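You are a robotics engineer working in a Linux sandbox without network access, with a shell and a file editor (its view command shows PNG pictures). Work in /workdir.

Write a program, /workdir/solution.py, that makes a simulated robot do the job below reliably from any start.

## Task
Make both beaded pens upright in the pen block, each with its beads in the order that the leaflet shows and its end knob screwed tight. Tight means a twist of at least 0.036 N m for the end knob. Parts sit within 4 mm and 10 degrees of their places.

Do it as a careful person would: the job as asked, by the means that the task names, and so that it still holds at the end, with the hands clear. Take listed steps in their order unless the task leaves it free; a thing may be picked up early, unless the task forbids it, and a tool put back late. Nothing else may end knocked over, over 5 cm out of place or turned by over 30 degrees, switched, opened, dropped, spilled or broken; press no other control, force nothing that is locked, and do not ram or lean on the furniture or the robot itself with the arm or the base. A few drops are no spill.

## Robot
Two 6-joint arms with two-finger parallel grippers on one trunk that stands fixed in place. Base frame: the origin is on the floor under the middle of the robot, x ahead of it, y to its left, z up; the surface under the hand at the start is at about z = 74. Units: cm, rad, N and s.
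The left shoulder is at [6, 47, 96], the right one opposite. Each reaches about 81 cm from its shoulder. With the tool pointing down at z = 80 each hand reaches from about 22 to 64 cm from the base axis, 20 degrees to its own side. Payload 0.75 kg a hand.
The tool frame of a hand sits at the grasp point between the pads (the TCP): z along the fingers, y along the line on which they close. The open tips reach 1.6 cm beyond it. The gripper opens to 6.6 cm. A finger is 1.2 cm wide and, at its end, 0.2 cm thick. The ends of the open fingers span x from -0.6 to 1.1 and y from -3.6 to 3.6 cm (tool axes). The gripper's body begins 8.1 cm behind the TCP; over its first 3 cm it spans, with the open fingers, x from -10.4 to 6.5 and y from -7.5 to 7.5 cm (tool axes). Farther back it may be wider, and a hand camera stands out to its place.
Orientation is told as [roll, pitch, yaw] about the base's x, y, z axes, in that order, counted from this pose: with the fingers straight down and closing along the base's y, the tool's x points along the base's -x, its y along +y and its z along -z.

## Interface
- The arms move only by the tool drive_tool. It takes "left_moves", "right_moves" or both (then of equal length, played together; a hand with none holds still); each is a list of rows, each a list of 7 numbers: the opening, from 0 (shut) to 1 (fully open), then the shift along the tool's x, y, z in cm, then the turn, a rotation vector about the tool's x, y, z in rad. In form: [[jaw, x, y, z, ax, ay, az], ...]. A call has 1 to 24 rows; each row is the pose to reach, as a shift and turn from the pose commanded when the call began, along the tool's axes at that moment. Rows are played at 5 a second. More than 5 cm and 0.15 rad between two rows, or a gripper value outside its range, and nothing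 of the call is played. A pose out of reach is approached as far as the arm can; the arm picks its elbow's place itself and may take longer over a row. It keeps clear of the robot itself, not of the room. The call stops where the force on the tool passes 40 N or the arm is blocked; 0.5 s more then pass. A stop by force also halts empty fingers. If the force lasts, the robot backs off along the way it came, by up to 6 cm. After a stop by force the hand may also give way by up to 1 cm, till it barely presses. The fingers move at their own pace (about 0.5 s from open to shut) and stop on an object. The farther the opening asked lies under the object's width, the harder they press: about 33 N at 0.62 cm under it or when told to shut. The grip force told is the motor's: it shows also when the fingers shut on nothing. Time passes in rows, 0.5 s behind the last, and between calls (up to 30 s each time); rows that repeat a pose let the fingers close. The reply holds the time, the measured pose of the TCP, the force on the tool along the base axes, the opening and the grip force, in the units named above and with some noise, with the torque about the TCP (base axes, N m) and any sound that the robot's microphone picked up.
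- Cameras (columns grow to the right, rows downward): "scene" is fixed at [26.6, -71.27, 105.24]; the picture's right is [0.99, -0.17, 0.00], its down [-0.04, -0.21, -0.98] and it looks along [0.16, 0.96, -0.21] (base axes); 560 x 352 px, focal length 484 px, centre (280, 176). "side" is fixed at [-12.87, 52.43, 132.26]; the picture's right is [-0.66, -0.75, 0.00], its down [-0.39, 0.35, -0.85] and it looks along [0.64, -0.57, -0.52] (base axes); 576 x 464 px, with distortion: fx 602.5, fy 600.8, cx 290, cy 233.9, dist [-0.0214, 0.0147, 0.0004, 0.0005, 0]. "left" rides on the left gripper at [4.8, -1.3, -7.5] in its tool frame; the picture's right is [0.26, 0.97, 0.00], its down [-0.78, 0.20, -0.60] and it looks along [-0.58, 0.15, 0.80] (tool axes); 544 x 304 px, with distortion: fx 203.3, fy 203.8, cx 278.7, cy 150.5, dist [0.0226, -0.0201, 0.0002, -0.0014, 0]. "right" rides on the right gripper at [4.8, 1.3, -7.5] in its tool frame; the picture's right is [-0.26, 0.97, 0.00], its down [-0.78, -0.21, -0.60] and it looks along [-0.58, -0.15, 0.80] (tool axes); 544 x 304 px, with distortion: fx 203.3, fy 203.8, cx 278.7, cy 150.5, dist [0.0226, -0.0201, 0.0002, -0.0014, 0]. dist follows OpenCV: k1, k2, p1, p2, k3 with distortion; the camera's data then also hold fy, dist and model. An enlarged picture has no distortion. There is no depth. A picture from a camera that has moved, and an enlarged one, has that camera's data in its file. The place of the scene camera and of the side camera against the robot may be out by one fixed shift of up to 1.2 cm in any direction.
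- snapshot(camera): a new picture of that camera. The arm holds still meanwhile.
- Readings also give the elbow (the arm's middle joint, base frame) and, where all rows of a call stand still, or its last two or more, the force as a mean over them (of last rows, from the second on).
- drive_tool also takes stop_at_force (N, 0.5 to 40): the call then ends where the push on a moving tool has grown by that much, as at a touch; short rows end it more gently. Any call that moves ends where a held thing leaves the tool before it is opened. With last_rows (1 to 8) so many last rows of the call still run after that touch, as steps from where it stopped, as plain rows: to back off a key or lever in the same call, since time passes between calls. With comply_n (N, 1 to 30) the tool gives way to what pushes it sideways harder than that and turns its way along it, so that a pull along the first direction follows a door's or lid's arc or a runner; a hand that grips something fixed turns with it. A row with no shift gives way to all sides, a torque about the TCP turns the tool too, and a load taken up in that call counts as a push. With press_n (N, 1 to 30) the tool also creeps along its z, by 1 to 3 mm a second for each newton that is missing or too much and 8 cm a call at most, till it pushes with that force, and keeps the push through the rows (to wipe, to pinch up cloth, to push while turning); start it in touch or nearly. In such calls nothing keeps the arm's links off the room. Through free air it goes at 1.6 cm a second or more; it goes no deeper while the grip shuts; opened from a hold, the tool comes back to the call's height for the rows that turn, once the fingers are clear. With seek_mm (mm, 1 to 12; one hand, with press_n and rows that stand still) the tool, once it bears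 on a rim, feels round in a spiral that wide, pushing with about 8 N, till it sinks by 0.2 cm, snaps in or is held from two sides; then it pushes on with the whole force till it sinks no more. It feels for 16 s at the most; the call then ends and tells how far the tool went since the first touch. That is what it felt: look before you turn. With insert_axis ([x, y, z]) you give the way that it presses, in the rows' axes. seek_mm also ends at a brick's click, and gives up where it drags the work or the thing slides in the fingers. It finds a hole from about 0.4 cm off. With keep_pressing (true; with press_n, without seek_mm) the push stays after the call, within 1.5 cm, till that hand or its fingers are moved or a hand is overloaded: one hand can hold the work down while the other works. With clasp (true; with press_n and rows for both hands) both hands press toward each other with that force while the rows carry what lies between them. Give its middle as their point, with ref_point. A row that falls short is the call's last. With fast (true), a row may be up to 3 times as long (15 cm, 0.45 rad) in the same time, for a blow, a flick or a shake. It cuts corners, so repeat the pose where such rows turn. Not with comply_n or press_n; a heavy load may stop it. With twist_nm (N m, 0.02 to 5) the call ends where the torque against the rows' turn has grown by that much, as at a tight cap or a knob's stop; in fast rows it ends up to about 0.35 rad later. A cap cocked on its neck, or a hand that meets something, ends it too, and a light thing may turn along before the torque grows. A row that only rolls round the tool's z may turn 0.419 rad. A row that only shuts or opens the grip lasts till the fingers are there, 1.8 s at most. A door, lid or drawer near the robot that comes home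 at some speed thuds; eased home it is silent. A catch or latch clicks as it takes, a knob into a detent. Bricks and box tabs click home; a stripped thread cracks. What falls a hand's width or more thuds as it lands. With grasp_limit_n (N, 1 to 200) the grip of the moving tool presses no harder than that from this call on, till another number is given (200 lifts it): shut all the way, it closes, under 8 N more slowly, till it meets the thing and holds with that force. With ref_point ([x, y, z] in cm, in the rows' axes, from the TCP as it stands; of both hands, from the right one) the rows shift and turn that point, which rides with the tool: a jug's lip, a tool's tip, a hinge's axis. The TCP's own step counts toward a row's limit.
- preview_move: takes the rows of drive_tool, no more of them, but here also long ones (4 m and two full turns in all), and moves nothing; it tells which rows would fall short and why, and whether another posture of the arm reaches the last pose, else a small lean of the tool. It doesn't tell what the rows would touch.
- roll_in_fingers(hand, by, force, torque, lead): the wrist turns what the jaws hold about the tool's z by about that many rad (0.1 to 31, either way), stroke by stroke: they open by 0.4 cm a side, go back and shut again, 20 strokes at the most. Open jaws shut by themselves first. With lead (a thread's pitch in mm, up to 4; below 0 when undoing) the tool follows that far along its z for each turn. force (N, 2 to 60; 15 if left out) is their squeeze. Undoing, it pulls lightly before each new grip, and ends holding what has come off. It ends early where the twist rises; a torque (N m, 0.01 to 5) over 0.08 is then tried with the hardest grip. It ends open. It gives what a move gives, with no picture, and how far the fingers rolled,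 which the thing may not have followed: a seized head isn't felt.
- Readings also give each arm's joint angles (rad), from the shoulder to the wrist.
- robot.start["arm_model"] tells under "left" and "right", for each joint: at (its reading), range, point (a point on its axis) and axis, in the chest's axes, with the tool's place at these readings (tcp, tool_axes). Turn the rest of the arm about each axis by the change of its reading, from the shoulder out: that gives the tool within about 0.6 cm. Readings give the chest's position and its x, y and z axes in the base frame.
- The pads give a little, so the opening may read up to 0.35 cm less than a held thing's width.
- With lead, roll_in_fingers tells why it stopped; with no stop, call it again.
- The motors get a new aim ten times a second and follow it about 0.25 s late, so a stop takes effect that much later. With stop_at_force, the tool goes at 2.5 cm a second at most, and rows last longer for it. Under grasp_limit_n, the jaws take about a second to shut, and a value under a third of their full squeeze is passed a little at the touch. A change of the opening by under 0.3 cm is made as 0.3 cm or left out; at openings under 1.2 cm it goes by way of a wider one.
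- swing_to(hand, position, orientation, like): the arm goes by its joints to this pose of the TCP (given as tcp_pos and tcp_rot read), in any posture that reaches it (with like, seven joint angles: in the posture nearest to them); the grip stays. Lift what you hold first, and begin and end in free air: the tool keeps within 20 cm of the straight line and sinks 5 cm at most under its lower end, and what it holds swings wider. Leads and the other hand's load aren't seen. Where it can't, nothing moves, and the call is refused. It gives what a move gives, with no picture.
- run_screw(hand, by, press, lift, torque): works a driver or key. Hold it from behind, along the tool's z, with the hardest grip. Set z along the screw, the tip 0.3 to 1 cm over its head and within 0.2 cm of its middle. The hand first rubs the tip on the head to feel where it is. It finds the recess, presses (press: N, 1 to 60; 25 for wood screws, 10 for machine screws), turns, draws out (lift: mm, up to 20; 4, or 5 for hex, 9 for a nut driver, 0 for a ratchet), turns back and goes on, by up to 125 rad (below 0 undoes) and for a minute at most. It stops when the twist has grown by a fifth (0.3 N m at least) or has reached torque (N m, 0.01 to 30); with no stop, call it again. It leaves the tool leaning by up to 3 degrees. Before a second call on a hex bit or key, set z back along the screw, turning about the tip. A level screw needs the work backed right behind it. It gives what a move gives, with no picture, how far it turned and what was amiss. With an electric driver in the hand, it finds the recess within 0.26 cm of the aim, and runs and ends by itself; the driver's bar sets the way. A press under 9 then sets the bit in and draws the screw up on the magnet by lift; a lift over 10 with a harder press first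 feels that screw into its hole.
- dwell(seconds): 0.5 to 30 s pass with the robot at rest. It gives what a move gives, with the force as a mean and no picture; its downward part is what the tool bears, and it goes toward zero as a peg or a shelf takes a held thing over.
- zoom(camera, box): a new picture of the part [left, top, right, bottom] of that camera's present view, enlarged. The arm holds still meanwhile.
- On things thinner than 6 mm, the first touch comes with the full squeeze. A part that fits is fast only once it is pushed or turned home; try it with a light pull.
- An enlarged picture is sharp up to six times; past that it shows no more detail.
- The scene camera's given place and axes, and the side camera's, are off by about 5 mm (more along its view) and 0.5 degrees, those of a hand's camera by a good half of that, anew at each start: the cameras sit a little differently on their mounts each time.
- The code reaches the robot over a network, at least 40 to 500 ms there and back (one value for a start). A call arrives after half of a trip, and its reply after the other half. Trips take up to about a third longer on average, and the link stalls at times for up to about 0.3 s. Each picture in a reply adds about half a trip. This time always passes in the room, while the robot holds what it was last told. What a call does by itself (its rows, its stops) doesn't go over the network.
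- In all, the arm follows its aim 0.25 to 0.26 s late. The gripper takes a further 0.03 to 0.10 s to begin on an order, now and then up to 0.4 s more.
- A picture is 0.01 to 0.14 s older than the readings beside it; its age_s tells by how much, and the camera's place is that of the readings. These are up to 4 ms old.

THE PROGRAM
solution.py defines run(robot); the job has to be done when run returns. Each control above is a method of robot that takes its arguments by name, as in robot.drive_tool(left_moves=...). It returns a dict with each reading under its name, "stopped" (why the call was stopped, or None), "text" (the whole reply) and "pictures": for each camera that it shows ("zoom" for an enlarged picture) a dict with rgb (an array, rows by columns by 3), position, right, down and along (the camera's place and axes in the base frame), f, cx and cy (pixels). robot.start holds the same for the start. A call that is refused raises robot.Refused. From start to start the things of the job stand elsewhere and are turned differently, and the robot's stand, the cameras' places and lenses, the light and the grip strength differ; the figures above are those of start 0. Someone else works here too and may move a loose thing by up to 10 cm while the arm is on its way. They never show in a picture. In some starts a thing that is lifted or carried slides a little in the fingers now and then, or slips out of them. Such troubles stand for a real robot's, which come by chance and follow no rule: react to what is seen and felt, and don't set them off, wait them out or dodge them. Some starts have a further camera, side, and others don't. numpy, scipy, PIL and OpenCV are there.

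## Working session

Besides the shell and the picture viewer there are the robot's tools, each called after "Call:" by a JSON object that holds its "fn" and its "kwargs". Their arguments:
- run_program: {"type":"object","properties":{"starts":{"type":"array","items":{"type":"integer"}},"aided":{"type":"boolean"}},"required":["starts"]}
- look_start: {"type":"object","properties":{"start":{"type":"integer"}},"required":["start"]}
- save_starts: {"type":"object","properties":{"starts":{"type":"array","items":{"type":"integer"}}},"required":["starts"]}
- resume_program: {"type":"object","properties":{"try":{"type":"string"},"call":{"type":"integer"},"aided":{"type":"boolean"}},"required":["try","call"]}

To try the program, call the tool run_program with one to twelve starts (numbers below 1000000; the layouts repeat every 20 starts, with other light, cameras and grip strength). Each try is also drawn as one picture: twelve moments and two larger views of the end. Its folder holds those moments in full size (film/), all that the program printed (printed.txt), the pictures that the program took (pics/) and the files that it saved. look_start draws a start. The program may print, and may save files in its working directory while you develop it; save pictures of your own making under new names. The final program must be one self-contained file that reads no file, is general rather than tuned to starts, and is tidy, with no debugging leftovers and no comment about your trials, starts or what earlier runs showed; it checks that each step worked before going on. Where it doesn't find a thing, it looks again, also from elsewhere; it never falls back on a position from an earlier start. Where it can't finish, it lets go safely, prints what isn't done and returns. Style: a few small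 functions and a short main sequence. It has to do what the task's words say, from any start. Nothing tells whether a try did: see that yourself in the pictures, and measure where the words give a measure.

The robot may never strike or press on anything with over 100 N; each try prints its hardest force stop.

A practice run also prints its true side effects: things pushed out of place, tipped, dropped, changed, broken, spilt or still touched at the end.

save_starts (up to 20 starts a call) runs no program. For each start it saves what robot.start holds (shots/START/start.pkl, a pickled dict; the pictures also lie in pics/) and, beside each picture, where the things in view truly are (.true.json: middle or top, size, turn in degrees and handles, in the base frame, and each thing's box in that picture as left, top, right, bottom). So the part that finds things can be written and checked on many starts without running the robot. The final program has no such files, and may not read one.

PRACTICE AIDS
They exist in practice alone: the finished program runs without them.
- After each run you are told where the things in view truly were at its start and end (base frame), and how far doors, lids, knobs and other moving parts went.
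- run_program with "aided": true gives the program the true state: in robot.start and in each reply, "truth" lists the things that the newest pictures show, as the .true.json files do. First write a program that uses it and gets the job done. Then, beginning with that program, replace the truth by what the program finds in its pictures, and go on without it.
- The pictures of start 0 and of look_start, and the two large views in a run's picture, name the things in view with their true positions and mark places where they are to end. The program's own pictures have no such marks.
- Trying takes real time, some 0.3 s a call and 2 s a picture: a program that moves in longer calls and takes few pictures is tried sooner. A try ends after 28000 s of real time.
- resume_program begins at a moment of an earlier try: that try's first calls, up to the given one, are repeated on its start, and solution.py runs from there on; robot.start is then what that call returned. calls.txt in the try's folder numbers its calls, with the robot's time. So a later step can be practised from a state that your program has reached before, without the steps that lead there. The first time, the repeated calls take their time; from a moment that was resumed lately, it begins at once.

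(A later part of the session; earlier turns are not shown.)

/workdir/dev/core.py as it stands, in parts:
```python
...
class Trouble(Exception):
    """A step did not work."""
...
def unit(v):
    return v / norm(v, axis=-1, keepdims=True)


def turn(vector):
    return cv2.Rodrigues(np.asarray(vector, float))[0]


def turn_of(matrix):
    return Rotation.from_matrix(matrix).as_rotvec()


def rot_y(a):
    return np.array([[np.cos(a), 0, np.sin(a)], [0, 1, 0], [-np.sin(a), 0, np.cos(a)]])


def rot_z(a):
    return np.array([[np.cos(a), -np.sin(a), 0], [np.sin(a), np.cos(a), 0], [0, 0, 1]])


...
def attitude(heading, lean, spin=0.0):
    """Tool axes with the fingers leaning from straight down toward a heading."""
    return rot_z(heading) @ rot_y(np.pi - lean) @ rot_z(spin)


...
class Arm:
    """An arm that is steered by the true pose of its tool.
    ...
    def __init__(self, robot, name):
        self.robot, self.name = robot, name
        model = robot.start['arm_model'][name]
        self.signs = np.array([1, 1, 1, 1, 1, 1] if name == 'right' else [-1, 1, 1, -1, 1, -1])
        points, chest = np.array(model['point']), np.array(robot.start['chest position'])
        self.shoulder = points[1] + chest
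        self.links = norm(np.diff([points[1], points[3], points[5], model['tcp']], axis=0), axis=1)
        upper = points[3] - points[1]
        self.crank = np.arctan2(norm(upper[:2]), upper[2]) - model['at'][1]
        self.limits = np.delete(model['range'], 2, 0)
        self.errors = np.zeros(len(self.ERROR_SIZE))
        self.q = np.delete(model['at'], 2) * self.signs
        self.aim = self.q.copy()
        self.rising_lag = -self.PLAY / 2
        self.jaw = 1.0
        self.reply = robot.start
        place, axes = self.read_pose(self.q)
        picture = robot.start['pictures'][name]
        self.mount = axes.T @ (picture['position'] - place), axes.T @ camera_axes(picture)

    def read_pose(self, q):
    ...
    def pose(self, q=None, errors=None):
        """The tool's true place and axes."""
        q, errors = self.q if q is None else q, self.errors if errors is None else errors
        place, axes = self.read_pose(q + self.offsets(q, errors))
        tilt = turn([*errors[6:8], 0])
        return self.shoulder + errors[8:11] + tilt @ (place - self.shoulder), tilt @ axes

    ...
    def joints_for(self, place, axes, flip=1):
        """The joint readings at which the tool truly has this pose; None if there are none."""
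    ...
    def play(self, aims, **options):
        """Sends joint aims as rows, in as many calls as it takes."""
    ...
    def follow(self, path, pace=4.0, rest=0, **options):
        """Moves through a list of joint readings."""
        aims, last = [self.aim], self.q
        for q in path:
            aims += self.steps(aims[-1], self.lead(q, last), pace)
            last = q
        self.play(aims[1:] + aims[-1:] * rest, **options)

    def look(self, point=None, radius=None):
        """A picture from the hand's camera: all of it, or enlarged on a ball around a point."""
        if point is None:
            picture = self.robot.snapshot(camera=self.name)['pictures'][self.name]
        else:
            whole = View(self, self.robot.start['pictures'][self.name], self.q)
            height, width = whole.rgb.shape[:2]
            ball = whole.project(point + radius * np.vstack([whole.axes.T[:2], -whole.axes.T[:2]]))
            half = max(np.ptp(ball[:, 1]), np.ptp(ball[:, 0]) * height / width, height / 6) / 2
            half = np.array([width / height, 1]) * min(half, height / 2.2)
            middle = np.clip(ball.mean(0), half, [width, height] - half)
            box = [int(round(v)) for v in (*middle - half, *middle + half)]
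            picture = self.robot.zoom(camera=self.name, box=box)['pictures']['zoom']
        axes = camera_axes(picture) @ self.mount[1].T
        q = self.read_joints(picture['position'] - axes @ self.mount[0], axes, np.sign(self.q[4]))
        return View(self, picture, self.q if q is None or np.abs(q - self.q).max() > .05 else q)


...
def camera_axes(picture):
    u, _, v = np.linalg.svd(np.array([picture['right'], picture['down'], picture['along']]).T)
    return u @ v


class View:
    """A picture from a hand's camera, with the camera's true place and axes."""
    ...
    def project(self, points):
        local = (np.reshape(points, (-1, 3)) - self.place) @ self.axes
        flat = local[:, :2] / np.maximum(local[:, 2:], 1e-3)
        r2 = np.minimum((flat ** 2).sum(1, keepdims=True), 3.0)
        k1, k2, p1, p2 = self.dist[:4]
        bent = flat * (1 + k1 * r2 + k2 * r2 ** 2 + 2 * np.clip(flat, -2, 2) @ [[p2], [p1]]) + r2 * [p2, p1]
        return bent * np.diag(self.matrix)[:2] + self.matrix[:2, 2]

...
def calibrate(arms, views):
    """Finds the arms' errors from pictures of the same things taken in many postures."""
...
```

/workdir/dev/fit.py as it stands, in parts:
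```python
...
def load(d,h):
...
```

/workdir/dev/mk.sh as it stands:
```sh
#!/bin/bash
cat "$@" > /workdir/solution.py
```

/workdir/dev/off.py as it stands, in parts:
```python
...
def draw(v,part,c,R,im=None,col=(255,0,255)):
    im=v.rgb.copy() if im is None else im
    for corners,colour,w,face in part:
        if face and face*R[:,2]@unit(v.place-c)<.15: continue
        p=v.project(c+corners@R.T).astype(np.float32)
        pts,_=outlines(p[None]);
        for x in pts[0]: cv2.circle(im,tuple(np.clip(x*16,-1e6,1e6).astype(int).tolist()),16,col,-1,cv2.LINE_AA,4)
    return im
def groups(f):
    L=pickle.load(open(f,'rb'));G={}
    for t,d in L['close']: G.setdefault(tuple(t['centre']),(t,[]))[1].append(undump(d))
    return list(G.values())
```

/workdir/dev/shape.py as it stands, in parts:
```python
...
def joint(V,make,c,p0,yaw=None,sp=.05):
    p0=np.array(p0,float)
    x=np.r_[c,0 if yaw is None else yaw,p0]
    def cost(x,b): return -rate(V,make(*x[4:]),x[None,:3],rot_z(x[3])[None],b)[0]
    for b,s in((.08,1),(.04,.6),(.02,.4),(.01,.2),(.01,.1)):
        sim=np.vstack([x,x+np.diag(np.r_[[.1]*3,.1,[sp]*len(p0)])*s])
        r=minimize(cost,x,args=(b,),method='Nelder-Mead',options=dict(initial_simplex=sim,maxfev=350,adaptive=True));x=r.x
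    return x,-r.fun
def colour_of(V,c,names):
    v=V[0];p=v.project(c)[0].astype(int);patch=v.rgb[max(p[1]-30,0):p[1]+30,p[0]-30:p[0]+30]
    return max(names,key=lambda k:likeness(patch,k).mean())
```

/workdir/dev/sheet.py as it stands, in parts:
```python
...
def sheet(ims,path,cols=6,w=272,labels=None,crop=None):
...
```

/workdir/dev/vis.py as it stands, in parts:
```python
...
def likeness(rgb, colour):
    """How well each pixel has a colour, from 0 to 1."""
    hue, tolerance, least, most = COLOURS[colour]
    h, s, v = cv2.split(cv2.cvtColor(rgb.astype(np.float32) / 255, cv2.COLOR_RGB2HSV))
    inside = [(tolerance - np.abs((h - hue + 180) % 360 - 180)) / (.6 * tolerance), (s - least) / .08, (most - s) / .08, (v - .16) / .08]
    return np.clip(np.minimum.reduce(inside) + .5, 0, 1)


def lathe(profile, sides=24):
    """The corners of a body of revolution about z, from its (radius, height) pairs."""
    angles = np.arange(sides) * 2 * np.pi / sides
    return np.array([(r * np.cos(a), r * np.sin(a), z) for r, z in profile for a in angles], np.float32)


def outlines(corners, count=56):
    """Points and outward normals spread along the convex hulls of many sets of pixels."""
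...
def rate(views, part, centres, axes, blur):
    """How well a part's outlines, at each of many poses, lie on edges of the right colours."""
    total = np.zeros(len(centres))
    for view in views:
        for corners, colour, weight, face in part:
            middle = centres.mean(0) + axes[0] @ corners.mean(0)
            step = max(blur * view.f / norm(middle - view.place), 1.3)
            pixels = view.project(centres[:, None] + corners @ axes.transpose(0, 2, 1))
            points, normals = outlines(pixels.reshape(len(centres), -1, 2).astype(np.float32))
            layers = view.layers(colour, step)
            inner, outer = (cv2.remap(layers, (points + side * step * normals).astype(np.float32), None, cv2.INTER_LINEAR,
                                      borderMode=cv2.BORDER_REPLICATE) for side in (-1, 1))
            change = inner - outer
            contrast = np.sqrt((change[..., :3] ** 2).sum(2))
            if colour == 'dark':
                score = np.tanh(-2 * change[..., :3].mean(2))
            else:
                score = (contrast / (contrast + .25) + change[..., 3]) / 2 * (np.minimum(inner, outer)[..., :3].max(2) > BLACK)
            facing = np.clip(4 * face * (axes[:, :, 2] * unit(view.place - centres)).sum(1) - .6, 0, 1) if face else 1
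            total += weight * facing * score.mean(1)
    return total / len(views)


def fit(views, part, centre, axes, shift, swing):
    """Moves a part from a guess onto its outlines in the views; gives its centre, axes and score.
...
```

View /workdir/v/f.png

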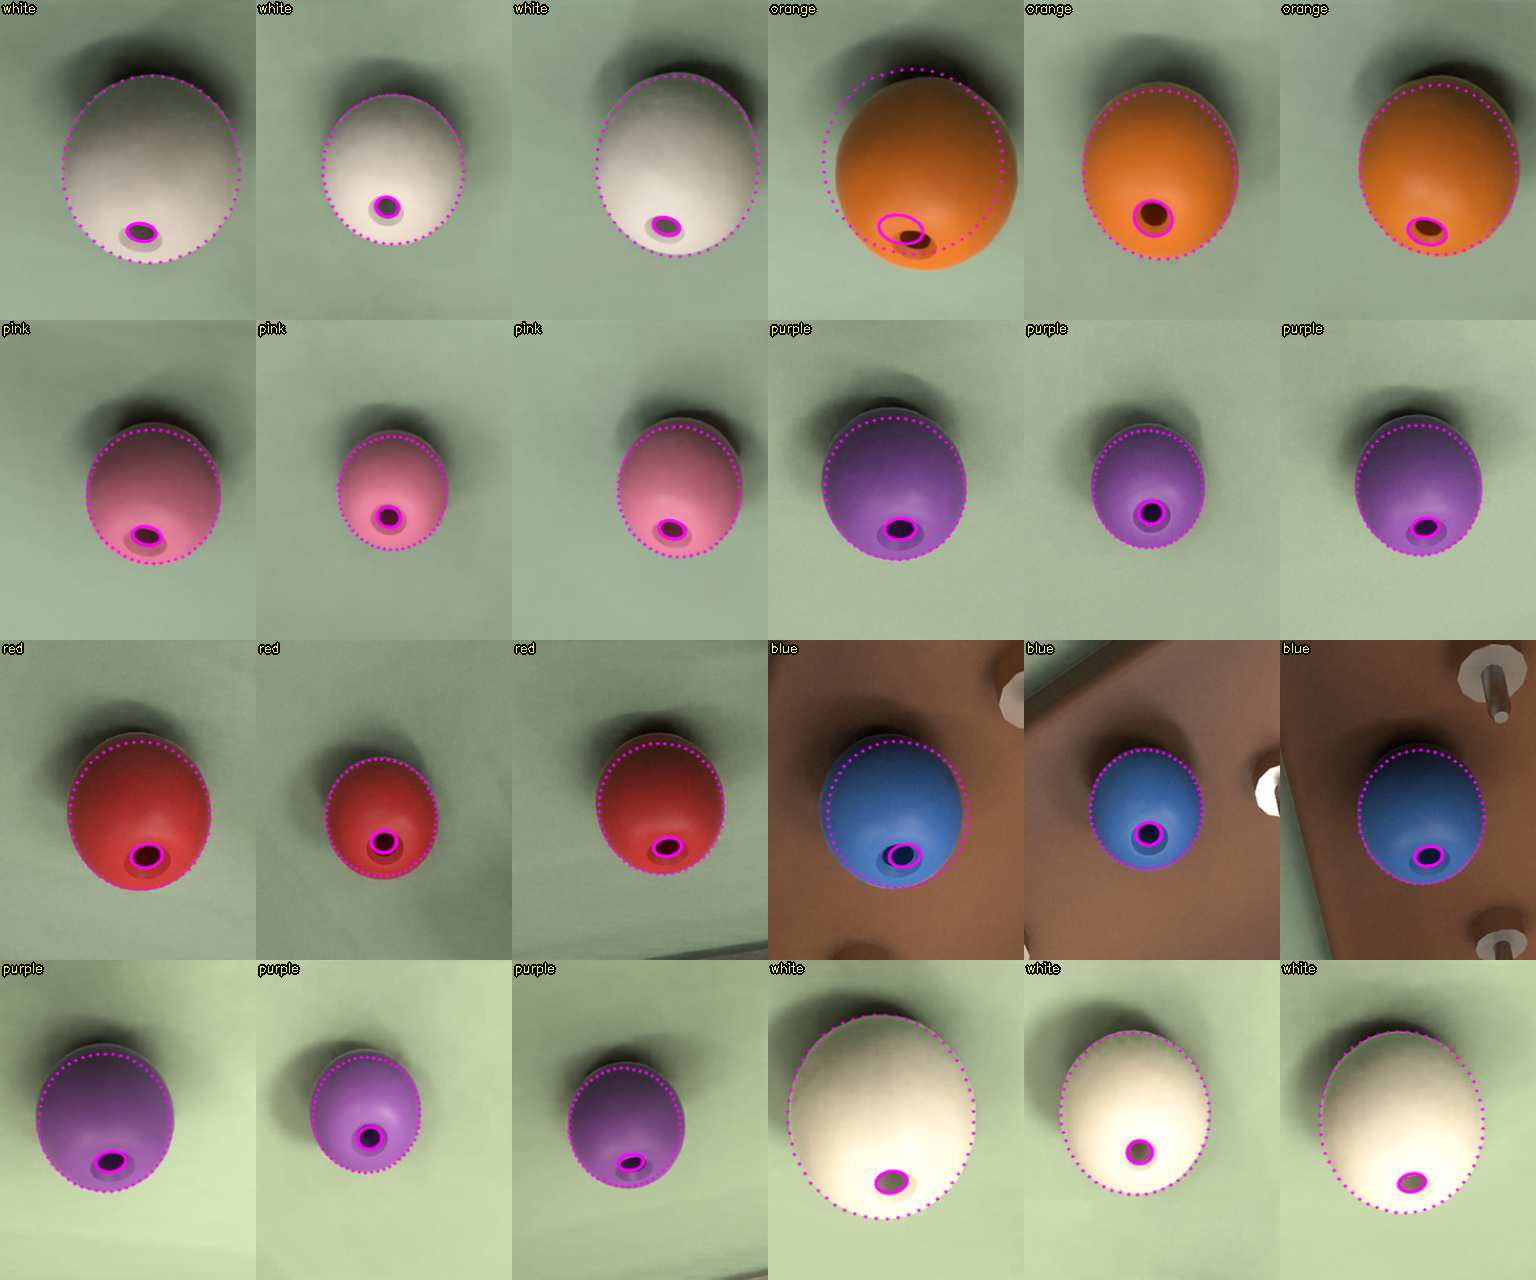

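```bash
cd /workdir && sed -i 's|score = (contrast / (contrast + .25) + change\[..., 3\]) / 2 \* (np.minimum|score = (contrast / (contrast + .25) + min(blur / .04, 1) * change[..., 3]) / 2 * (np.minimum|' dev/vis.py && cat > /tmp/a.py <<'E'
from dev.shape import *
ims=[];lab=[]
for f in ['runs/009_start0/log.pkl','runs/009_start9/log.pkl','runs/009_start7/log.pkl']:
  for t,V in groups(f):
    c=np.array(t['centre'])+{'0':[.25,.05,-.2],'9':[.25,-.15,-.3],'7':[-.27,0,-.27]}[f[-9]]
    V=V[1:]
    if t['tilt']: continue
    yaw=np.radians(t['yaw'])
    if 'facet' in t['name']:
        col=colour_of(V,c,['green','yellow'])
        def make(r,b,r2,h,br,bz): return [(lathe([(r2,-h),(r,-b),(r,b),(r2,h)],6),col,1,0),(lathe([(br,bz)],6),'dark',.5,1)]
        p0=[.95,.3,.52,.72,.2,.6];yaw+=np.pi/2
    elif 'spacer b' in t['name']:
        col='gold'
        def make(r,b,r2,br,bz): return [(lathe([(r2,-.5),(r,-b),(r,b),(r2,.5)],16),col,1,0),(lathe([(r2,.5)],16),None,.5,1),(lathe([(br,bz)],12),'dark',.5,1)]
        p0=[.7,.35,.55,.18,.4]
    elif 'knob' in t['name']:
        col='chrome'
        def make(r,b,r2,h): return [(lathe([(r,-h),(r,b),(r2,.7)],12),None,1,0),(lathe([(r,b),(r2,.7)],12),col,1,0),(lathe([(r2,.7)],12),None,.5,1)]
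        p0=[.6,.4,.4,.7]
    else: continue
    c1,R,_=fit(V,make(*p0),c,rot_z(yaw),.2,[0,0,.3]);y1=np.arctan2(R[1,0],R[0,0])
    x,s=joint(V,make,c1,p0,y1);print(col,x[:3]-c,round(x[3]-yaw,2),x[4:].round(3).tolist(),round(s,2))
    for v in V: ims.append(draw(v,make(*x[4:]),x[:3],rot_z(x[3])));lab.append(col)
sheet(ims[:30],'v/f.png',cols=6,w=256,labels=lab,crop=.7)
E
dev/py /tmp/a.py
```

```text
chrome [-0.04  0.05 -0.03] -0.02 [0.63, 0.441, 0.413, 0.623] 0.54
chrome [-0.07 -0.05 -0.02] -0.01 [0.632, 0.451, 0.41, 0.653] 0.63
gold [0.03 0.   0.03] 0.02 [0.713, 0.365, 0.589, 0.185, 0.415] 1.03
yellow [0.06 0.06 0.05] 0.0 [0.973, 0.355, 0.521, 0.748, 0.2, 0.66] 0.88
gold [ 0.04  0.01 -0.01] 0.05 [0.714, 0.361, 0.591, 0.171, 0.434] 1.0
chrome [0.02 0.01 0.06] 0.01 [0.633, 0.438, 0.414, 0.62] 0.64
gold [0.03 0.06 0.  ] 0.01 [0.717, 0.366, 0.594, 0.17, 0.433] 0.98
green [-0.3   0.07  0.33] -6.28 [0.966, 0.35, 0.542, 0.714, 0.195, 0.64] 0.93Traceback (most recent call last):
  File "/tmp/a.py", line 10, in <module>
    col=colour_of(V,c,['green','yellow'])
  File "/workdir/dev/shape.py", line 13, in colour_of
    return max(names,key=lambda k:likeness(patch,k).mean())
  File "/workdir/dev/shape.py", line 13, in <lambda>
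    return max(names,key=lambda k:likeness(patch,k).mean())
                                  ~~~~~~~~^^^^^^^^^
  File "vis", line 14, in likeness
    pts,_=outlines(p[None]);
                    ^^^^^^^^
cv2.error: OpenCV(4.12.0) /io/opencv/modules/imgproc/src/color.cpp:199: error: (-215:Assertion failed) !_src.empty() in function 'cvtColor'
```

View /workdir/v/f.png

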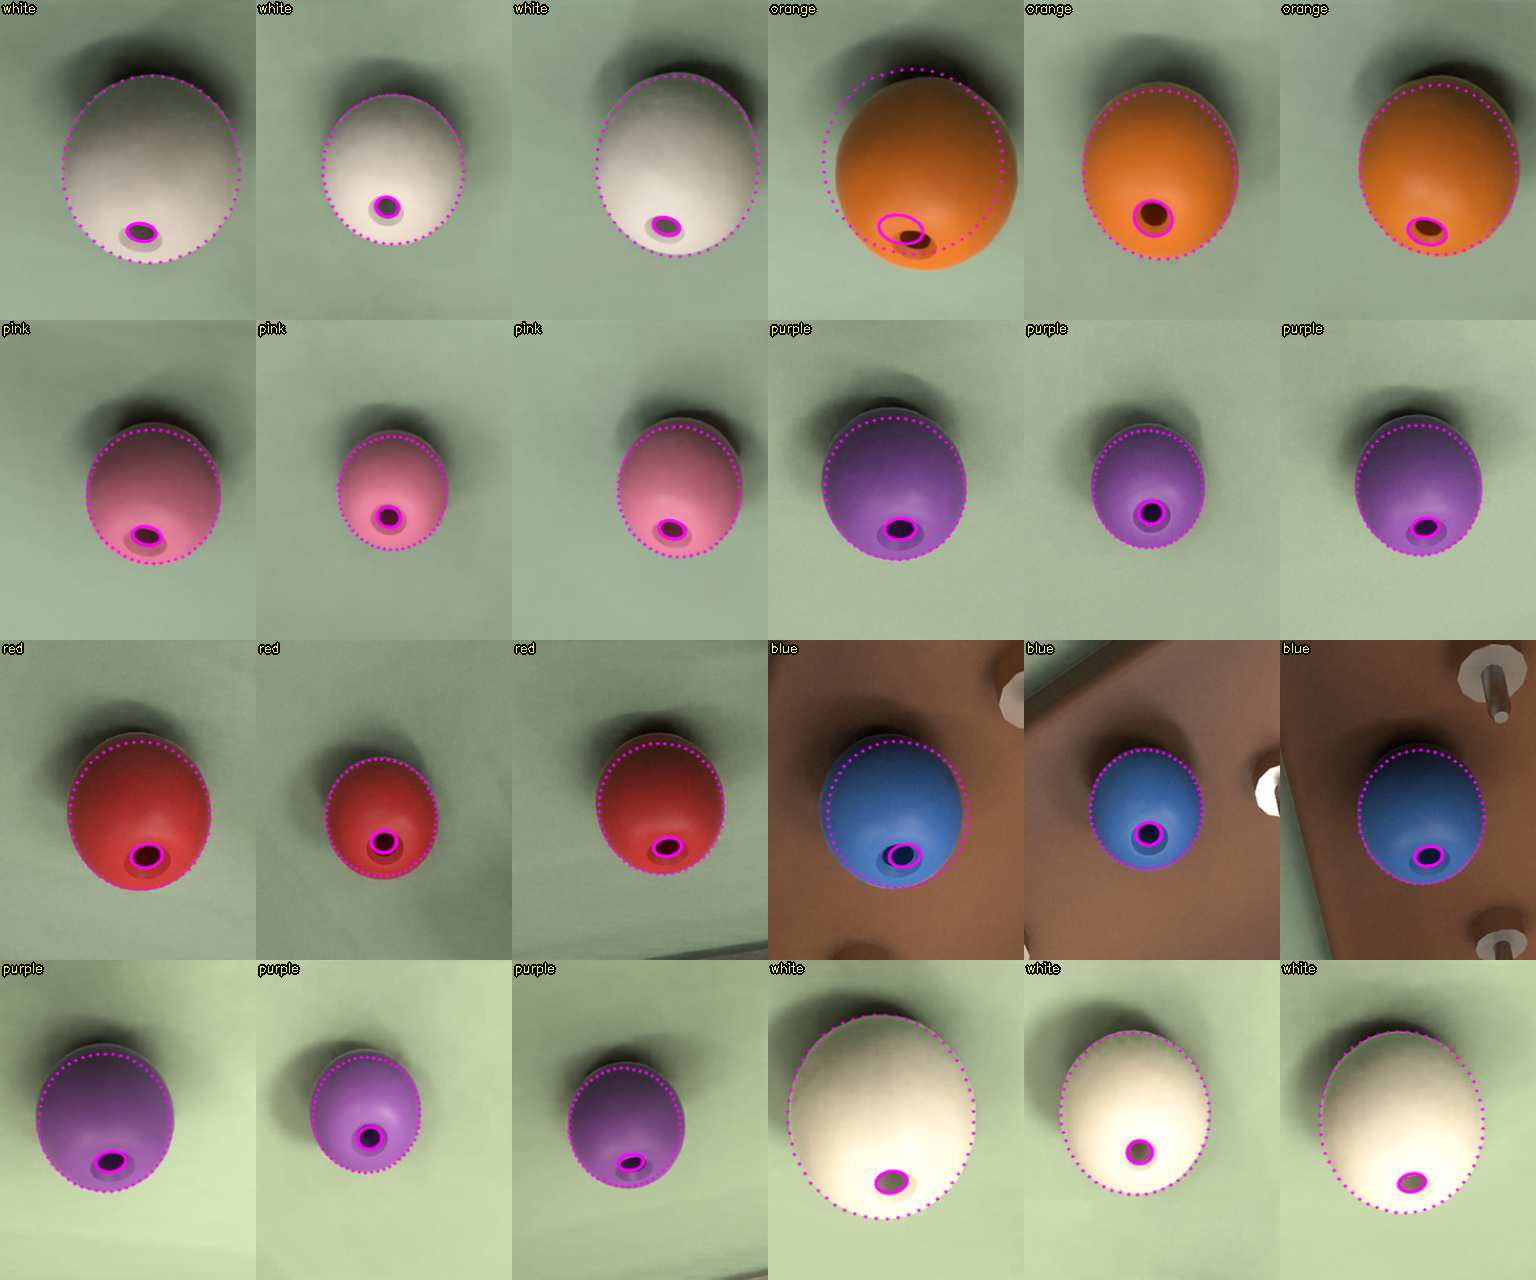

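```bash
cd /workdir && cat > /tmp/a.py <<'E'
from dev.shape import *
ims=[];lab=[]
from scipy.optimize import minimize
for f in ['runs/009_start0/log.pkl','runs/009_start7/log.pkl']:
  for t,V in groups(f):
    if 'blank' not in t['name']: continue
    c=np.array(t['centre'])+{'0':[.22,.03,-.15],'9':[.25,-.15,-.3],'7':[-.24,0,-.27]}[f[-9]]
    y=np.radians(t['yaw']+90);R=rot_z(y)@rot_y(-np.pi/2)
    V=V[3:]
    W=[v for v in V if v.f<700]
    col='pink' if likeness(V[1].rgb,'pink').mean()>likeness(V[1].rgb,'teal').mean() else 'teal'
    def make(r,z0,z1,rc,z2,rr,z3,zt,r0):
        return [(lathe([(r,z0),(r,z1)],16),col,1,0),(lathe([(rc,z1),(rc,z2)],16),None,.3,0),(lathe([(rr,z2),(rr,z3)],8),None,.5,0),(lathe([(rr,z3-.5),(rr,z3)],8),None,.3,0),(lathe([(r0,z0),(.1,zt)],16),None,.3,0)]
    p0=np.array([.55,-7,-.3,.6,.3,.13,8.15,-8.15,.45])
    c1,R1,s=fit(V,make(*p0),c,R,.2,[.02,.02,0])
    def cost(x,b): return -rate(V,make(*x[5:]),(c1+R1@x[:3])[None],(R1@turn([*x[3:5],0]))[None],b)[0]
    x=np.r_[np.zeros(5),p0]
    for b,s in((.15,2),(.08,1),(.04,.6),(.02,.4),(.01,.2)):
        sim=np.vstack([x,x+np.diag([.05,.05,.001,.01,.01,.05,.2,.2,.05,.2,.03,.2,.2,.05])*s])
        r=minimize(cost,x,args=(b,),method='Nelder-Mead',options=dict(initial_simplex=sim,maxfev=500,adaptive=True));x=r.x
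    print(col,c1+R1@x[:3]-c,(R1.T@(c1-c))[2]+x[2],x[5:].round(3).tolist(),r.fun)
    if len(ims)<12:
      for v in V: ims.append(draw(v,make(*x[5:]),c1+R1@x[:3],R1@turn([*x[3:5],0]),col=(0,0,255)));lab.append(col)
sheet(ims[:12],'v/f.png',cols=3,w=544,labels=lab)
E
dev/py /tmp/a.py
```

```text
pink [-0.16 -0.03 -0.  ] 0.15824531430240454 [0.581, -6.971, -0.778, 0.632, 0.343, 0.088, 7.306, -8.353, 0.62] -0.4653159822866897
teal [-0.17 -0.02  0.04] 0.17329084434610942 [0.555, -6.995, -0.384, 0.599, 0.345, 0.071, 7.859, -7.744, 0.597] -0.4394991876835353
pink [-0.17 -0.03  0.1 ] 0.17138348864078487 [0.597, -7.04, -0.828, 0.595, 0.238, 0.107, 8.544, -7.314, 0.606] -0.4014333378423925
teal [-0.18 -0.02  0.04] 0.1808026691950229 [0.565, -7.007, -0.792, 0.596, 0.28, 0.115, 8.49, -7.372, 0.566] -0.3939292977125722
```

View /workdir/v/f.png

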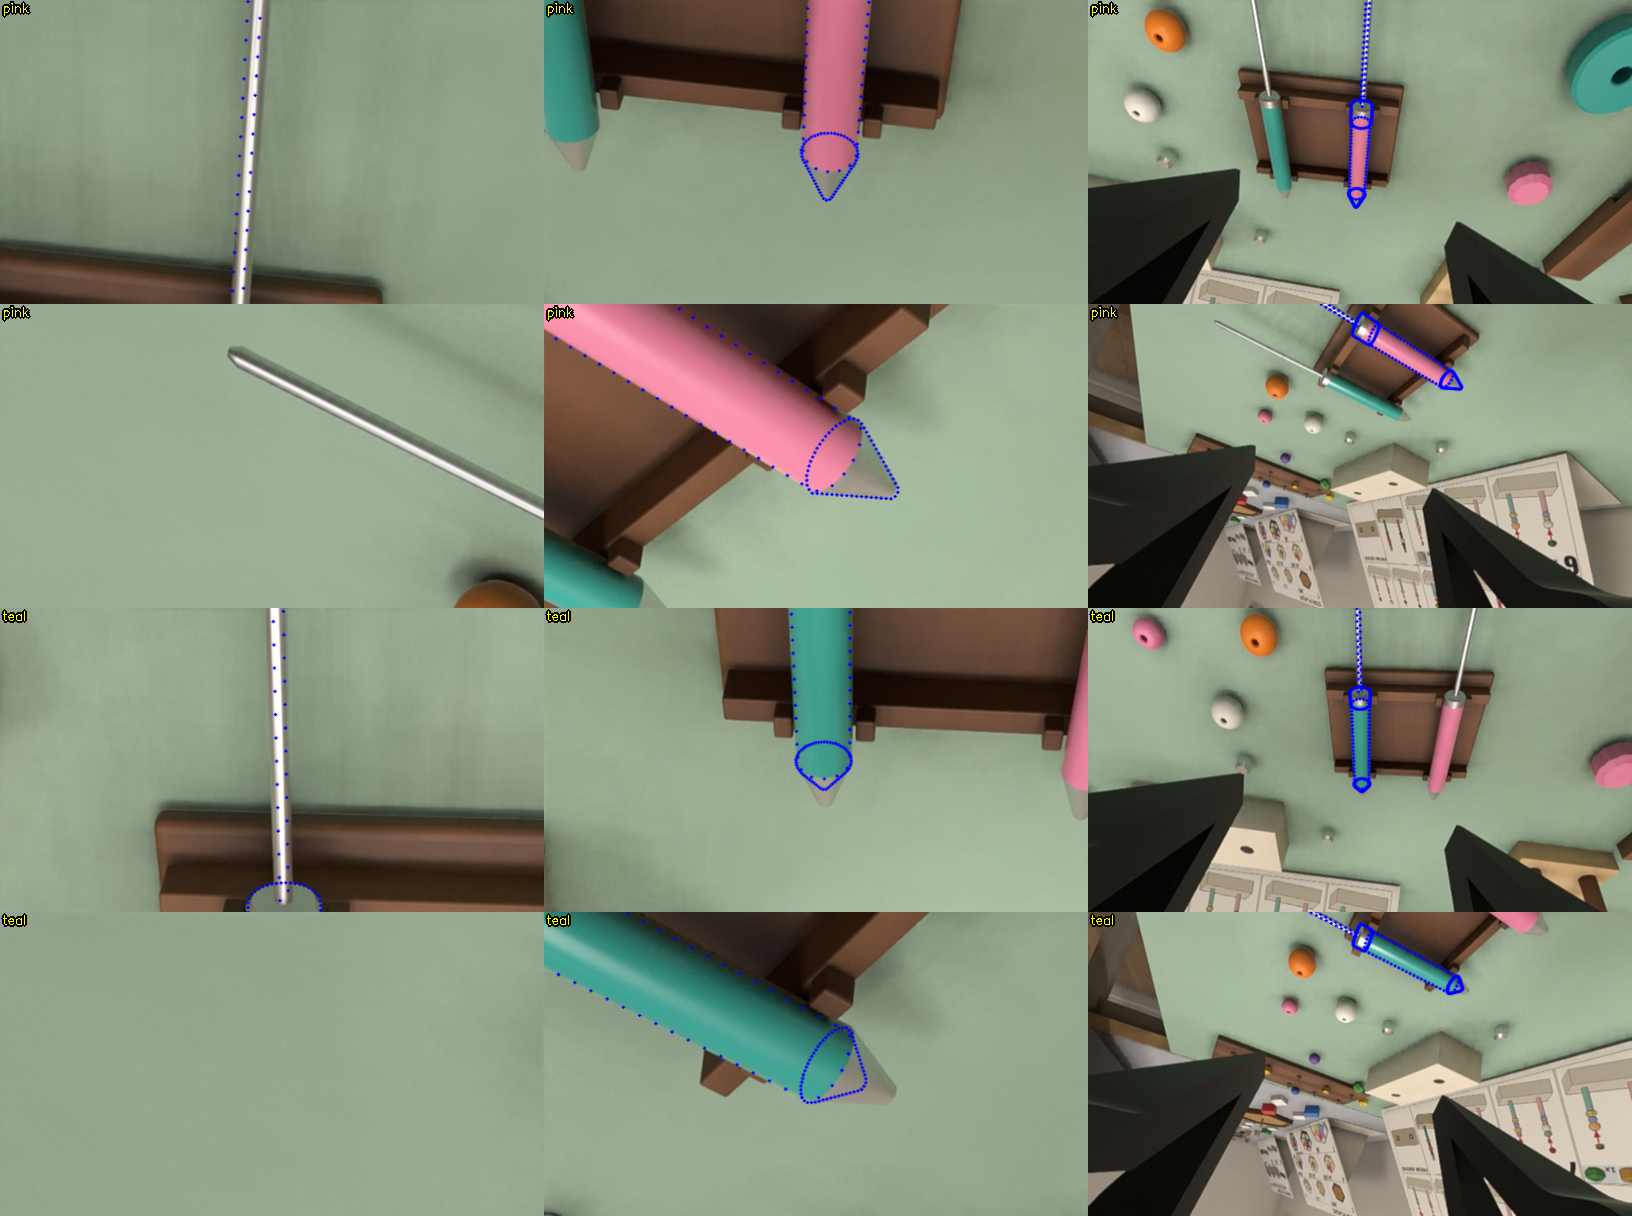

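```bash
cd /workdir && cat > /tmp/a.py <<'E'
from dev.off import *
import json
S=pickle.load(open('shots/17/start.pkl','rb'))
print(np.array(S['arm_model']['left']['range']).T, np.array(S['arm_model']['right']['range']).T)
T={}
for f in glob.glob('shots/17/**/*.true.json',recursive=True):
    d=json.load(open(f))
    for t in (d if isinstance(d,list) else d['things']): T[tuple(t['centre'])]=t
for t in T.values(): print(t['name'],t['centre'],t.get('yaw'),t.get('tilt'))
E
dev/py /tmp/a.py; ls shots/17 shots/17/pics; head -5 runs/009_start0/calls.txt; tail -2 runs/009_start0/calls.txt
```

```text
[[-3.05 -1.82  0.    0.03 -3.05 -1.83 -3.05]
 [ 3.05  1.22  0.    3.11  3.05  2.2   3.05]] [[-3.05 -1.82  0.    0.03 -3.05 -1.83 -3.05]
 [ 3.05  1.22  0.    3.11  3.05  2.2   3.05]]
pen block [34.8, 3.9, 75.9] 5.0 0
round bead [55.5, 3.2, 74.7] 61.0 0
spacer bead [41.2, -13.1, 75.8] -92.0 0
large bead [45.6, 1.8, 75.0] -90.0 0
faceted bead [51.4, -9.6, 74.7] 158.0 0
round bead [32.1, -6.0, 74.7] 44.0 0
pen blank [44.4, 26.8, 76.2] -94.0 90
faceted bead [50.2, 0.9, 74.7] -138.0 0
round bead [46.2, -18.0, 76.1] 34.0 0
large bead [30.3, -15.1, 75.0] -58.0 0
spacer bead [51.2, -13.4, 75.8] -92.0 0
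round bead [38.5, -2.6, 74.7] 98.0 0
pen blank [44.1, 21.2, 76.2] -94.0 90
end knob [44.4, 14.1, 74.7] 22.0 0
end knob [48.2, 2.0, 74.7] -87.0 0
pen rest [47.4, 23.8, 75.0] -94.0 0
shots/17:
pics
start.pkl

shots/17/pics:
000_left.json
000_left.png
000_left.true.json
000_right.json
000_right.png
000_right.true.json
000_scene.json
000_scene.png
000_scene.true.json
000_side.json
000_side.png
000_side.true.json
1 1.6 s drive_tool
2 4.2 s drive_tool
3 6.2 s drive_tool
4 6.2 s snapshot
5 8.3 s drive_tool
153 200.8 s zoom
154 203.9 s drive_tool
```

Call:
{"fn": "look_start", "kwargs": {"start": 17}}

```text
time: 0.0
left_tcp_pos: [35.21, 22.47, 107.26]
left_tcp_rot: [0.009, 0.012, -0.002]
left_ft_force: [-0.2, -0.1, -0.8]
left_moment: [0.0, -0.05, -0.01]
left_width: 6.6
left_grip_force: 0.0
left_joint angles: [0.698, 0.086, 0.0, 1.422, 0.002, 1.648, 0.695]
left_elbow: [12.51, 41.5, 125.41]
right_tcp_pos: [27.71, -8.1, 107.3]
right_tcp_rot: [-0.016, 0.007, 0.005]
right_ft_force: [0.1, -0.3, 0.1]
right_moment: [0.01, 0.02, 0.05]
right_width: 6.6
right_grip_force: 0.1
right_joint angles: [1.063, 0.328, 0.0, 1.084, 0.0, 1.749, 1.056]
right_elbow: [13.4, -33.6, 122.49]
chest position: [-0.02, -0.01, 96.01]
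chest axes: [[1.0, 0.0, 0.0], [0.0, 1.0, 0.0], [0.0, 0.0, 1.0]]
pictures: runs/010_start17/pics/000_scene.png, runs/010_start17/pics/000_right.png, runs/010_start17/pics/000_left.png, runs/010_start17/pics/000_side.png
```

View /workdir/runs/010_start17/pics/000_side.png

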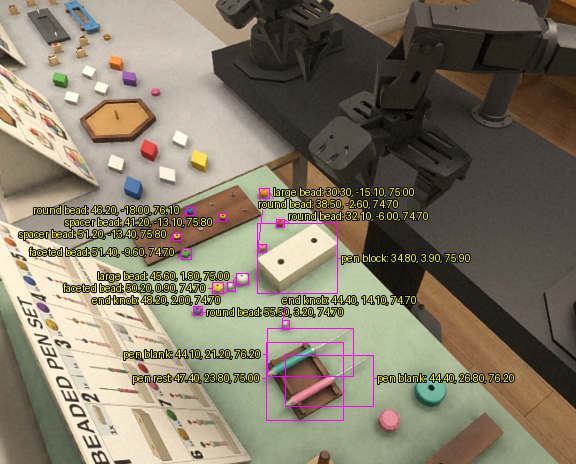

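View /workdir/runs/010_start17/pics/000_scene.png

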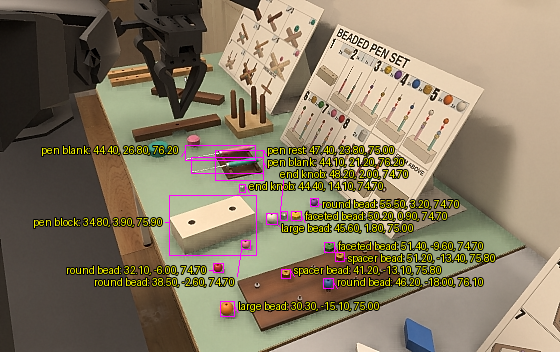

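```bash
cd /workdir && python - <<'E'
s=open('/workdir/dev/core.py').read()
s=s.replace("""        picture = robot.start['pictures'][name]
        self.mount = axes.T @ (picture['position'] - place), axes.T @ camera_axes(picture)
""","""        self.picture = robot.start['pictures'][name]
        self.mount = axes.T @ (self.picture['position'] - place), axes.T @ camera_axes(self.picture)
""")
s=s.replace("whole = View(self, self.robot.start['pictures'][self.name], self.q)","whole = View(self, self.picture, self.q)")
s=s.replace("""    def look(self, point=None""","""    def line(self, start, end, flip, spacing=1.0):
        \"\"\"The joint readings along a straight line between two poses; None if it leaves the arm's reach.\"\"\"
        swing = turn_of(start[1].T @ end[1])
        count = int(max(norm(end[0] - start[0]) / spacing, norm(swing) / .08)) + 1
        path = [self.joints_for(start[0] + t * (end[0] - start[0]), start[1] @ turn(t * swing), flip) for t in np.arange(1, count + 1) / count]
        return None if any(q is None for q in path) else path

    def glide(self, place, axes=None, pace=1.0, rest=0, **options):
        \"\"\"Moves the tool along a straight line, by pace cm a row.\"\"\"
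        start = self.pose()
        path = self.line(start, (place, start[1] if axes is None else axes), np.sign(self.q[4]), pace)
        if path is None:
            raise Trouble(f'the {self.name} arm cannot reach {place.round(1)}')
        self.follow(path, 4.0, rest, **options)

    def grip(self, width, **options):
        self.jaw = min(width / 6.6, 1.0)
        self.play([self.aim], **options)

    def look(self, point=None""")
open('/workdir/dev/core.py','w').write(s)
E
cat >> dev/vis.py <<'E'


def ball(radius, height):
    angles = np.linspace(-1, 1, 9) * np.arcsin(height / 2 / radius)
    return lathe(zip(radius * np.cos(angles), radius * np.sin(angles)), 18)


def bead(body, colour, depth):
    """Pieces of a part: corners, colour, weight, and the end of the axis from which alone it shows."""
    return [(body, colour, 1, 0)] + [(lathe([(.175, face * depth)], 12), 'dark', .5, face) for face in (1, -1)]


def pen(colour):
    return [(lathe([(.56, -6.85), (.56, -.1)], 16), colour, 1, 0), (lathe([(.56, -6.85), (.56, -5.8)], 16), colour, .5, 0),
            (lathe([(.56, -1.1), (.56, -.1)], 16), colour, .5, 0)]


FACETED = lathe([(.52, -.745), (.97, -.355), (.97, .355), (.52, .745)], 6)
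SPACER = lathe([(.59, -.5), (.715, -.365), (.715, .365), (.59, .5)], 16)
KNOB = [(lathe([(.632, -.64), (.632, .44), (.413, .7)], 12), None, 1, 0), (lathe([(.632, .44), (.413, .7)], 12), 'chrome', 1, 0),
        (lathe([(.413, .7)], 12), None, .5, 1)]
HOLE = [(lathe([(.65, 0)]), 'dark', 1, 0)]
E
cat > dev/har.py <<'E'

import pickle, time, sys
np.set_printoptions(precision=2,suppress=True,linewidth=200)
class Rec:
    def __init__(s,r,n=0): s.r,s.n,s.start,s.Refused=r,n,r.start,r.Refused
    def __getattr__(s,k):
        f=getattr(s.r,k)
        def g(**kw):
            s.n+=1;return f(**kw)
        return g
class Pk(pickle.Pickler):
    def persistent_id(s,o):
        if isinstance(o,Rec): return 'robot'
        if isinstance(o,type) and globals().get(o.__name__) is o and o.__module__==__name__: return 'class '+o.__name__
def save(robot,name,state):
    with open(f'ck_{name}.pkl','wb') as f: Pk(f,2).dump((robot.n,state))
    print('CHECKPOINT',name,'call',robot.n)
def load(robot,path):
    class U(pickle.Unpickler):
        def persistent_load(s,k): return robot if k=='robot' else globals()[k[6:]]
    n,state=U(open(path,'rb')).load()
    if robot is not None: robot.n=n
    return state
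def dump(v): return dict(arm=v.arm.name,q=v.q,rgb=v.rgb,matrix=v.matrix,dist=v.dist,place=v.place,axes=v.axes,f=v.f,width=v.width)
def draw(v,part,c,R,im=None,col=(0,0,255)):
    im=v.rgb.copy() if im is None else im
    for corners,colour,w,face in part:
        if face and face*R[:,2]@unit(v.place-c)<.15: continue
        pts,_=outlines(v.project(c+corners@R.T).astype(np.float32)[None])
        for x in pts[0]: cv2.circle(im,tuple(np.clip(x*16,-1e6,1e6).astype(int).tolist()),14,col,-1,cv2.LINE_AA,4)
    return im
SHOWN=[]
def show(views,part=(),c=None,R=None,label=''):
    for v in views:
        im=cv2.resize(draw(v,part,c,R) if len(part) else v.rgb,(544,304));cv2.putText(im,f'{len(SHOWN)} {label}',(3,16),0,.55,(255,255,0),1);SHOWN.append(im)
def flush(cols=4):
    for k in range(0,len(SHOWN),20):
        T=[cv2.resize(i,(408,228),interpolation=cv2.INTER_AREA) for i in SHOWN[k:k+20]]
        while len(T)%cols: T.append(T[0]*0)
        cv2.imwrite(f'sheet{k//20}.jpg',np.vstack([np.hstack(T[i:i+cols]) for i in range(0,len(T),cols)])[...,::-1])
def truth(robot,cams=('scene',)):
    T={}
    for c in cams:
        for t in robot.snapshot(camera=c)['truth']: T[tuple(t['centre'])]=t
    return list(T.values())
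E
cat > dev/x1.py <<'E'

# x, y (toward the arm's own side), z, heading (toward the other side), lean
LOOKOUTS = [(30, 16, 104, .0, .0), (30, 22, 98, -.7, .1), (40, 22, 104, -.3, -.15), (45, 20, 93, .3, .55), (42, 14, 104, 1.3, .0),
            (42, 6, 92, .9, .5), (36, 2, 100, .1, .25), (34, -4, 94, .7, .6), (28, 0, 104, .9, .1), (27, 6, 92, -.2, .3),
            (27, 14, 90, .8, .75), (24, 14, 102, .4, -.1)]
def park(arm):
    s=arm.signs[0]
    arm.follow([arm.joints_for(np.array([24,-s*36,104.]),attitude(0.3*s,0))])
def survey(arms):
    views=[]
    for a in arms: park(a)
    for a in arms:
        s=a.signs[0]
        for x,y,z,h,l in LOOKOUTS:
            q=a.joints_for(np.array([x,-s*y,z],float),attitude(s*h,l))
            if q is None: print('skip',x,y,z); continue
            a.follow([q],rest=3);views.append(a.look())
        park(a)
    pts,m=calibrate(arms,views);print(len(pts),len(m),np.median(m))
    return views
def go(a,p,R,rest=0,flip=1,pace=4.):
    q=a.joints_for(np.array(p,float),R,flip);assert q is not None,(p,R)
    a.follow([q],pace,rest=rest)
def settle(a,p,R,n=3,tag=''):
    E=[]
    for k in range(n):
        go(a,p,R,rest=1,flip=np.sign(a.q[4]));E.append(a.pose()[0]-p)
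        if norm(E[-1])<.05: break
    print(tag,'settle',*E,'rot',turn_of(R.T@a.pose()[1])*57.3)
def observe(a,c,poses,radius=1.5):
    V=[]
    for h,l,back in poses:
        R=attitude(h,l);go(a,c-R[:,2]*back+[0,0,2],R,rest=3);V.append(a.look(c,radius))
    return V
E
cat > dev/e5.py <<'E'
def run(robot):
    robot=Rec(robot)
    try: main(robot)
    finally: flush()
def main(robot):
    L,Rr=arms=[Arm(robot,h) for h in('left','right')]
    views=survey(arms)
    T=truth(robot,('scene','side'))
    save(robot,'cal',dict(arms=arms,views=views,T=T))
    # gripper pictures
    go(L,[38,12,100],attitude(0,0))
    for p,h,l in(([36,-10,108],1.57,1.0),([30,-6,95],1.2,1.9),([22,0,104],.7,1.1)):
        q=Rr.joints_for(np.array(p,float),attitude(h,l))
        if q is None: print('no',p);continue
        Rr.follow([q],rest=2);show([Rr.look()])
    park(Rr)
    b=[t for t in T if t['name']=='pen block'][0];y=np.radians(b['yaw']);holes=[]
    for s in(-1,1):
        c=np.array(b['centre'])+[s*3.6*np.cos(y),s*3.6*np.sin(y),1.9]
        V=observe(L,c,[(-1.3,.1,7),(-.4,.5,7)],2)
        c1,R,sc=fit(V,HOLE,c,np.eye(3),.5,0);show(V,HOLE,c1,R,'hole');print('hole',c1,c,sc);holes.append(c1)
    t=max([t for t in T if t['name']=='pen blank'],key=lambda t:t['centre'][1]);y=np.radians(t['yaw']+90)
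    c=np.array(t['centre']);R=rot_z(y)@rot_y(-np.pi/2)
    V=observe(L,c-3.5*R[:,2],[(-.8,.2,8),(.3,.4,8)],4.5)
    c,R,sc=fit(V,pen('pink'),c,R,.4,[.04,.04,0]);show(V,pen('pink'),c,R,'pen');print('pen',c,R[:,2],sc)
    save(robot,'seen',dict(arms=arms,T=T,holes=holes,pen=(c,R)))
    g=c-2.0*R[:,2];A=attitude(y,np.radians(30),np.pi)
    L.jaw=3/6.6
    go(L,g+[0,0,14],A);L.glide(g+[0,0,3],A);settle(L,g+[0,0,3],A);show([L.look()])
    L.glide(g+[0,0,.3],A,pace=.5);settle(L,g+[0,0,.3],A)
    L.grip(0,grasp_limit_n=20);print(L.reply['text']);show([L.look()])
    p,A1=L.pose();hc,hR=A1.T@(c-p),A1.T@R
    L.glide(g+[0,0,15],A,rest=2);v=L.look();p,A1=L.pose(v.q)
    c,R,sc=fit([v],pen('pink'),p+A1@hc,A1@hR,.2,[.05,.05,0]);show([v],pen('pink'),c,R,'held');print('held',hc,hR[:,2],A1.T@(c-p),A1.T@R[:,2],sc)
    save(robot,'held',dict(arms=arms,T=T,holes=holes,held=(A1.T@(c-p),A1.T@R)))
E
dev/mk.sh dev/core.py dev/vis.py dev/har.py dev/x1.py dev/e5.py
```

```text
(no output)
```

Call:
{"fn": "run_program", "kwargs": {"starts": [17], "aided": true}}

```text
start 17: the program ran to its end; ended at 140 s after 87 calls; force stops 0; side effects: bp pink is still touched; picture: runs/011_start17/film.png
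truly, at the start (base frame, cm): pen block middle [34.8, 3.9, 75.9], turned 5.0 degrees; round bead middle [55.5, 3.2, 74.7], turned 61.0 degrees; spacer bead middle [41.2, -13.1, 75.8], turned -92.0 degrees; large bead middle [45.6, 1.8, 75.0], turned -90.0 degrees; faceted bead middle [51.4, -9.6, 74.7], turned 158.0 degrees; round bead middle [32.1, -6.0, 74.7], turned 44.0 degrees; pen blank middle [44.4, 26.8, 76.2], turned -94.0 degrees; faceted bead middle [50.2, 0.9, 74.7], turned -138.0 degrees; round bead middle [46.2, -18.0, 76.1], turned 34.0 degrees; large bead middle [30.3, -15.1, 75.0], turned -58.0 degrees; spacer bead middle [51.2, -13.4, 75.8], turned -92.0 degrees; round bead middle [38.5, -2.6, 74.7], turned 98.0 degrees; pen blank middle [44.1, 21.2, 76.2], turned -94.0 degrees; end knob middle [44.4, 14.1, 74.7], turned 22.0 degrees; end knob middle [48.2, 2.0, 74.7], turned -87.0 degrees; pen rest middle [47.4, 23.8, 75.0], turned -94.0 degrees
truly, at the end (base frame, cm): pen block middle [34.8, 3.9, 75.9], turned 5.0 degrees; round bead middle [55.5, 3.2, 74.7], turned 61.0 degrees; spacer bead middle [41.2, -13.1, 75.8], turned -92.0 degrees; large bead middle [45.6, 1.8, 75.0], turned -90.0 degrees; faceted bead middle [51.4, -9.6, 74.7], turned 158.0 degrees; round bead middle [32.1, -6.0, 74.7], turned 44.0 degrees; pen blank middle [44.6, 27.2, 90.9], turned -93.0 degrees; faceted bead middle [50.2, 0.9, 74.7], turned -138.0 degrees; round bead middle [46.2, -18.0, 76.1], turned 34.0 degrees; large bead middle [30.3, -15.1, 75.0], turned -58.0 degrees; spacer bead middle [51.2, -13.4, 75.8], turned -92.0 degrees; round bead middle [38.5, -2.6, 74.7], turned 98.0 degrees; pen blank middle [44.1, 21.3, 76.2], turned -93.0 degrees;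 end knob middle [44.4, 14.1, 74.7], turned 22.0 degrees; end knob middle [48.2, 2.0, 74.7], turned -87.0 degrees; yarn peg middle [53.6, 36.7, 79.2], turned -90.0 degrees
834 3812 0.20218655023326204
CHECKPOINT cal call 54
no [30, -6, 95]
hole [30.84  3.52 77.61] [31.21  3.59 77.8 ] 0.916125625371933
hole [38.8   4.21 77.63] [38.39  4.21 77.8 ] 0.9124907553195953
pen [44.57 26.69 76.24] [-1.    0.07  0.02] 0.9121929109096527
CHECKPOINT seen call 72
 settle [ 0.09  0.12 -0.01] [-0.13 -0.03 -0.1 ] [-0.03 -0.08 -0.03] rot [-0.17 -0.08 -0.26]
 settle [ 0.04 -0.09 -0.04] [ 0.    0.03 -0.09] [-0.01  0.07 -0.08] rot [ 0.19 -0.01 -0.05]
time: 136.1
left_tcp_pos: [46.37, 26.59, 76.34]
left_tcp_rot: [-0.065, 0.513, 2.962]
left_ft_force: [-1.1, -0.1, 0.9]
left_mean force: [1.24, -0.2, -2.57]
left_moment: [0.14, -0.02, 0.02]
left_width: 1.06
left_grip_force: 17.2
left_joint angles: [0.578, 0.527, 0.0, 2.044, -1.152, 0.276, -1.649]
left_elbow: [22.92, 36.0, 119.01]
right_tcp_pos: [23.97, -36.4, 103.96]
right_tcp_rot: [-0.021, -0.012, 0.274]
right_ft_force: [0.1, 0.4, 0.0]
right_mean force: [0.95, 1.06, -0.02]
right_moment: [0.02, -0.06, -0.01]
right_width: 6.6
right_grip_force: 0.0
right_joint angles: [0.555, -0.503, 0.0, 2.115, -0.024, 1.525, 0.283]
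right_elbow: [-1.79, -51.9, 125.19]
left joints allow a turn about the tool's z of: [1.396, -4.712]
chest position: [-0.02, -0.01, 96.01]
chest axes: [[1.0, 0.0, 0.0], [0.0, 1.0, 0.0], [0.0, 0.0, 1.0]]
held [-1.67  0.06 -0.77] [-0.86 -0.   -0.51] [-1.89  0.02 -0.85] [-0.87 -0.   -0.5 ] 1.0277439057826996
CHECKPOINT held call 87
```

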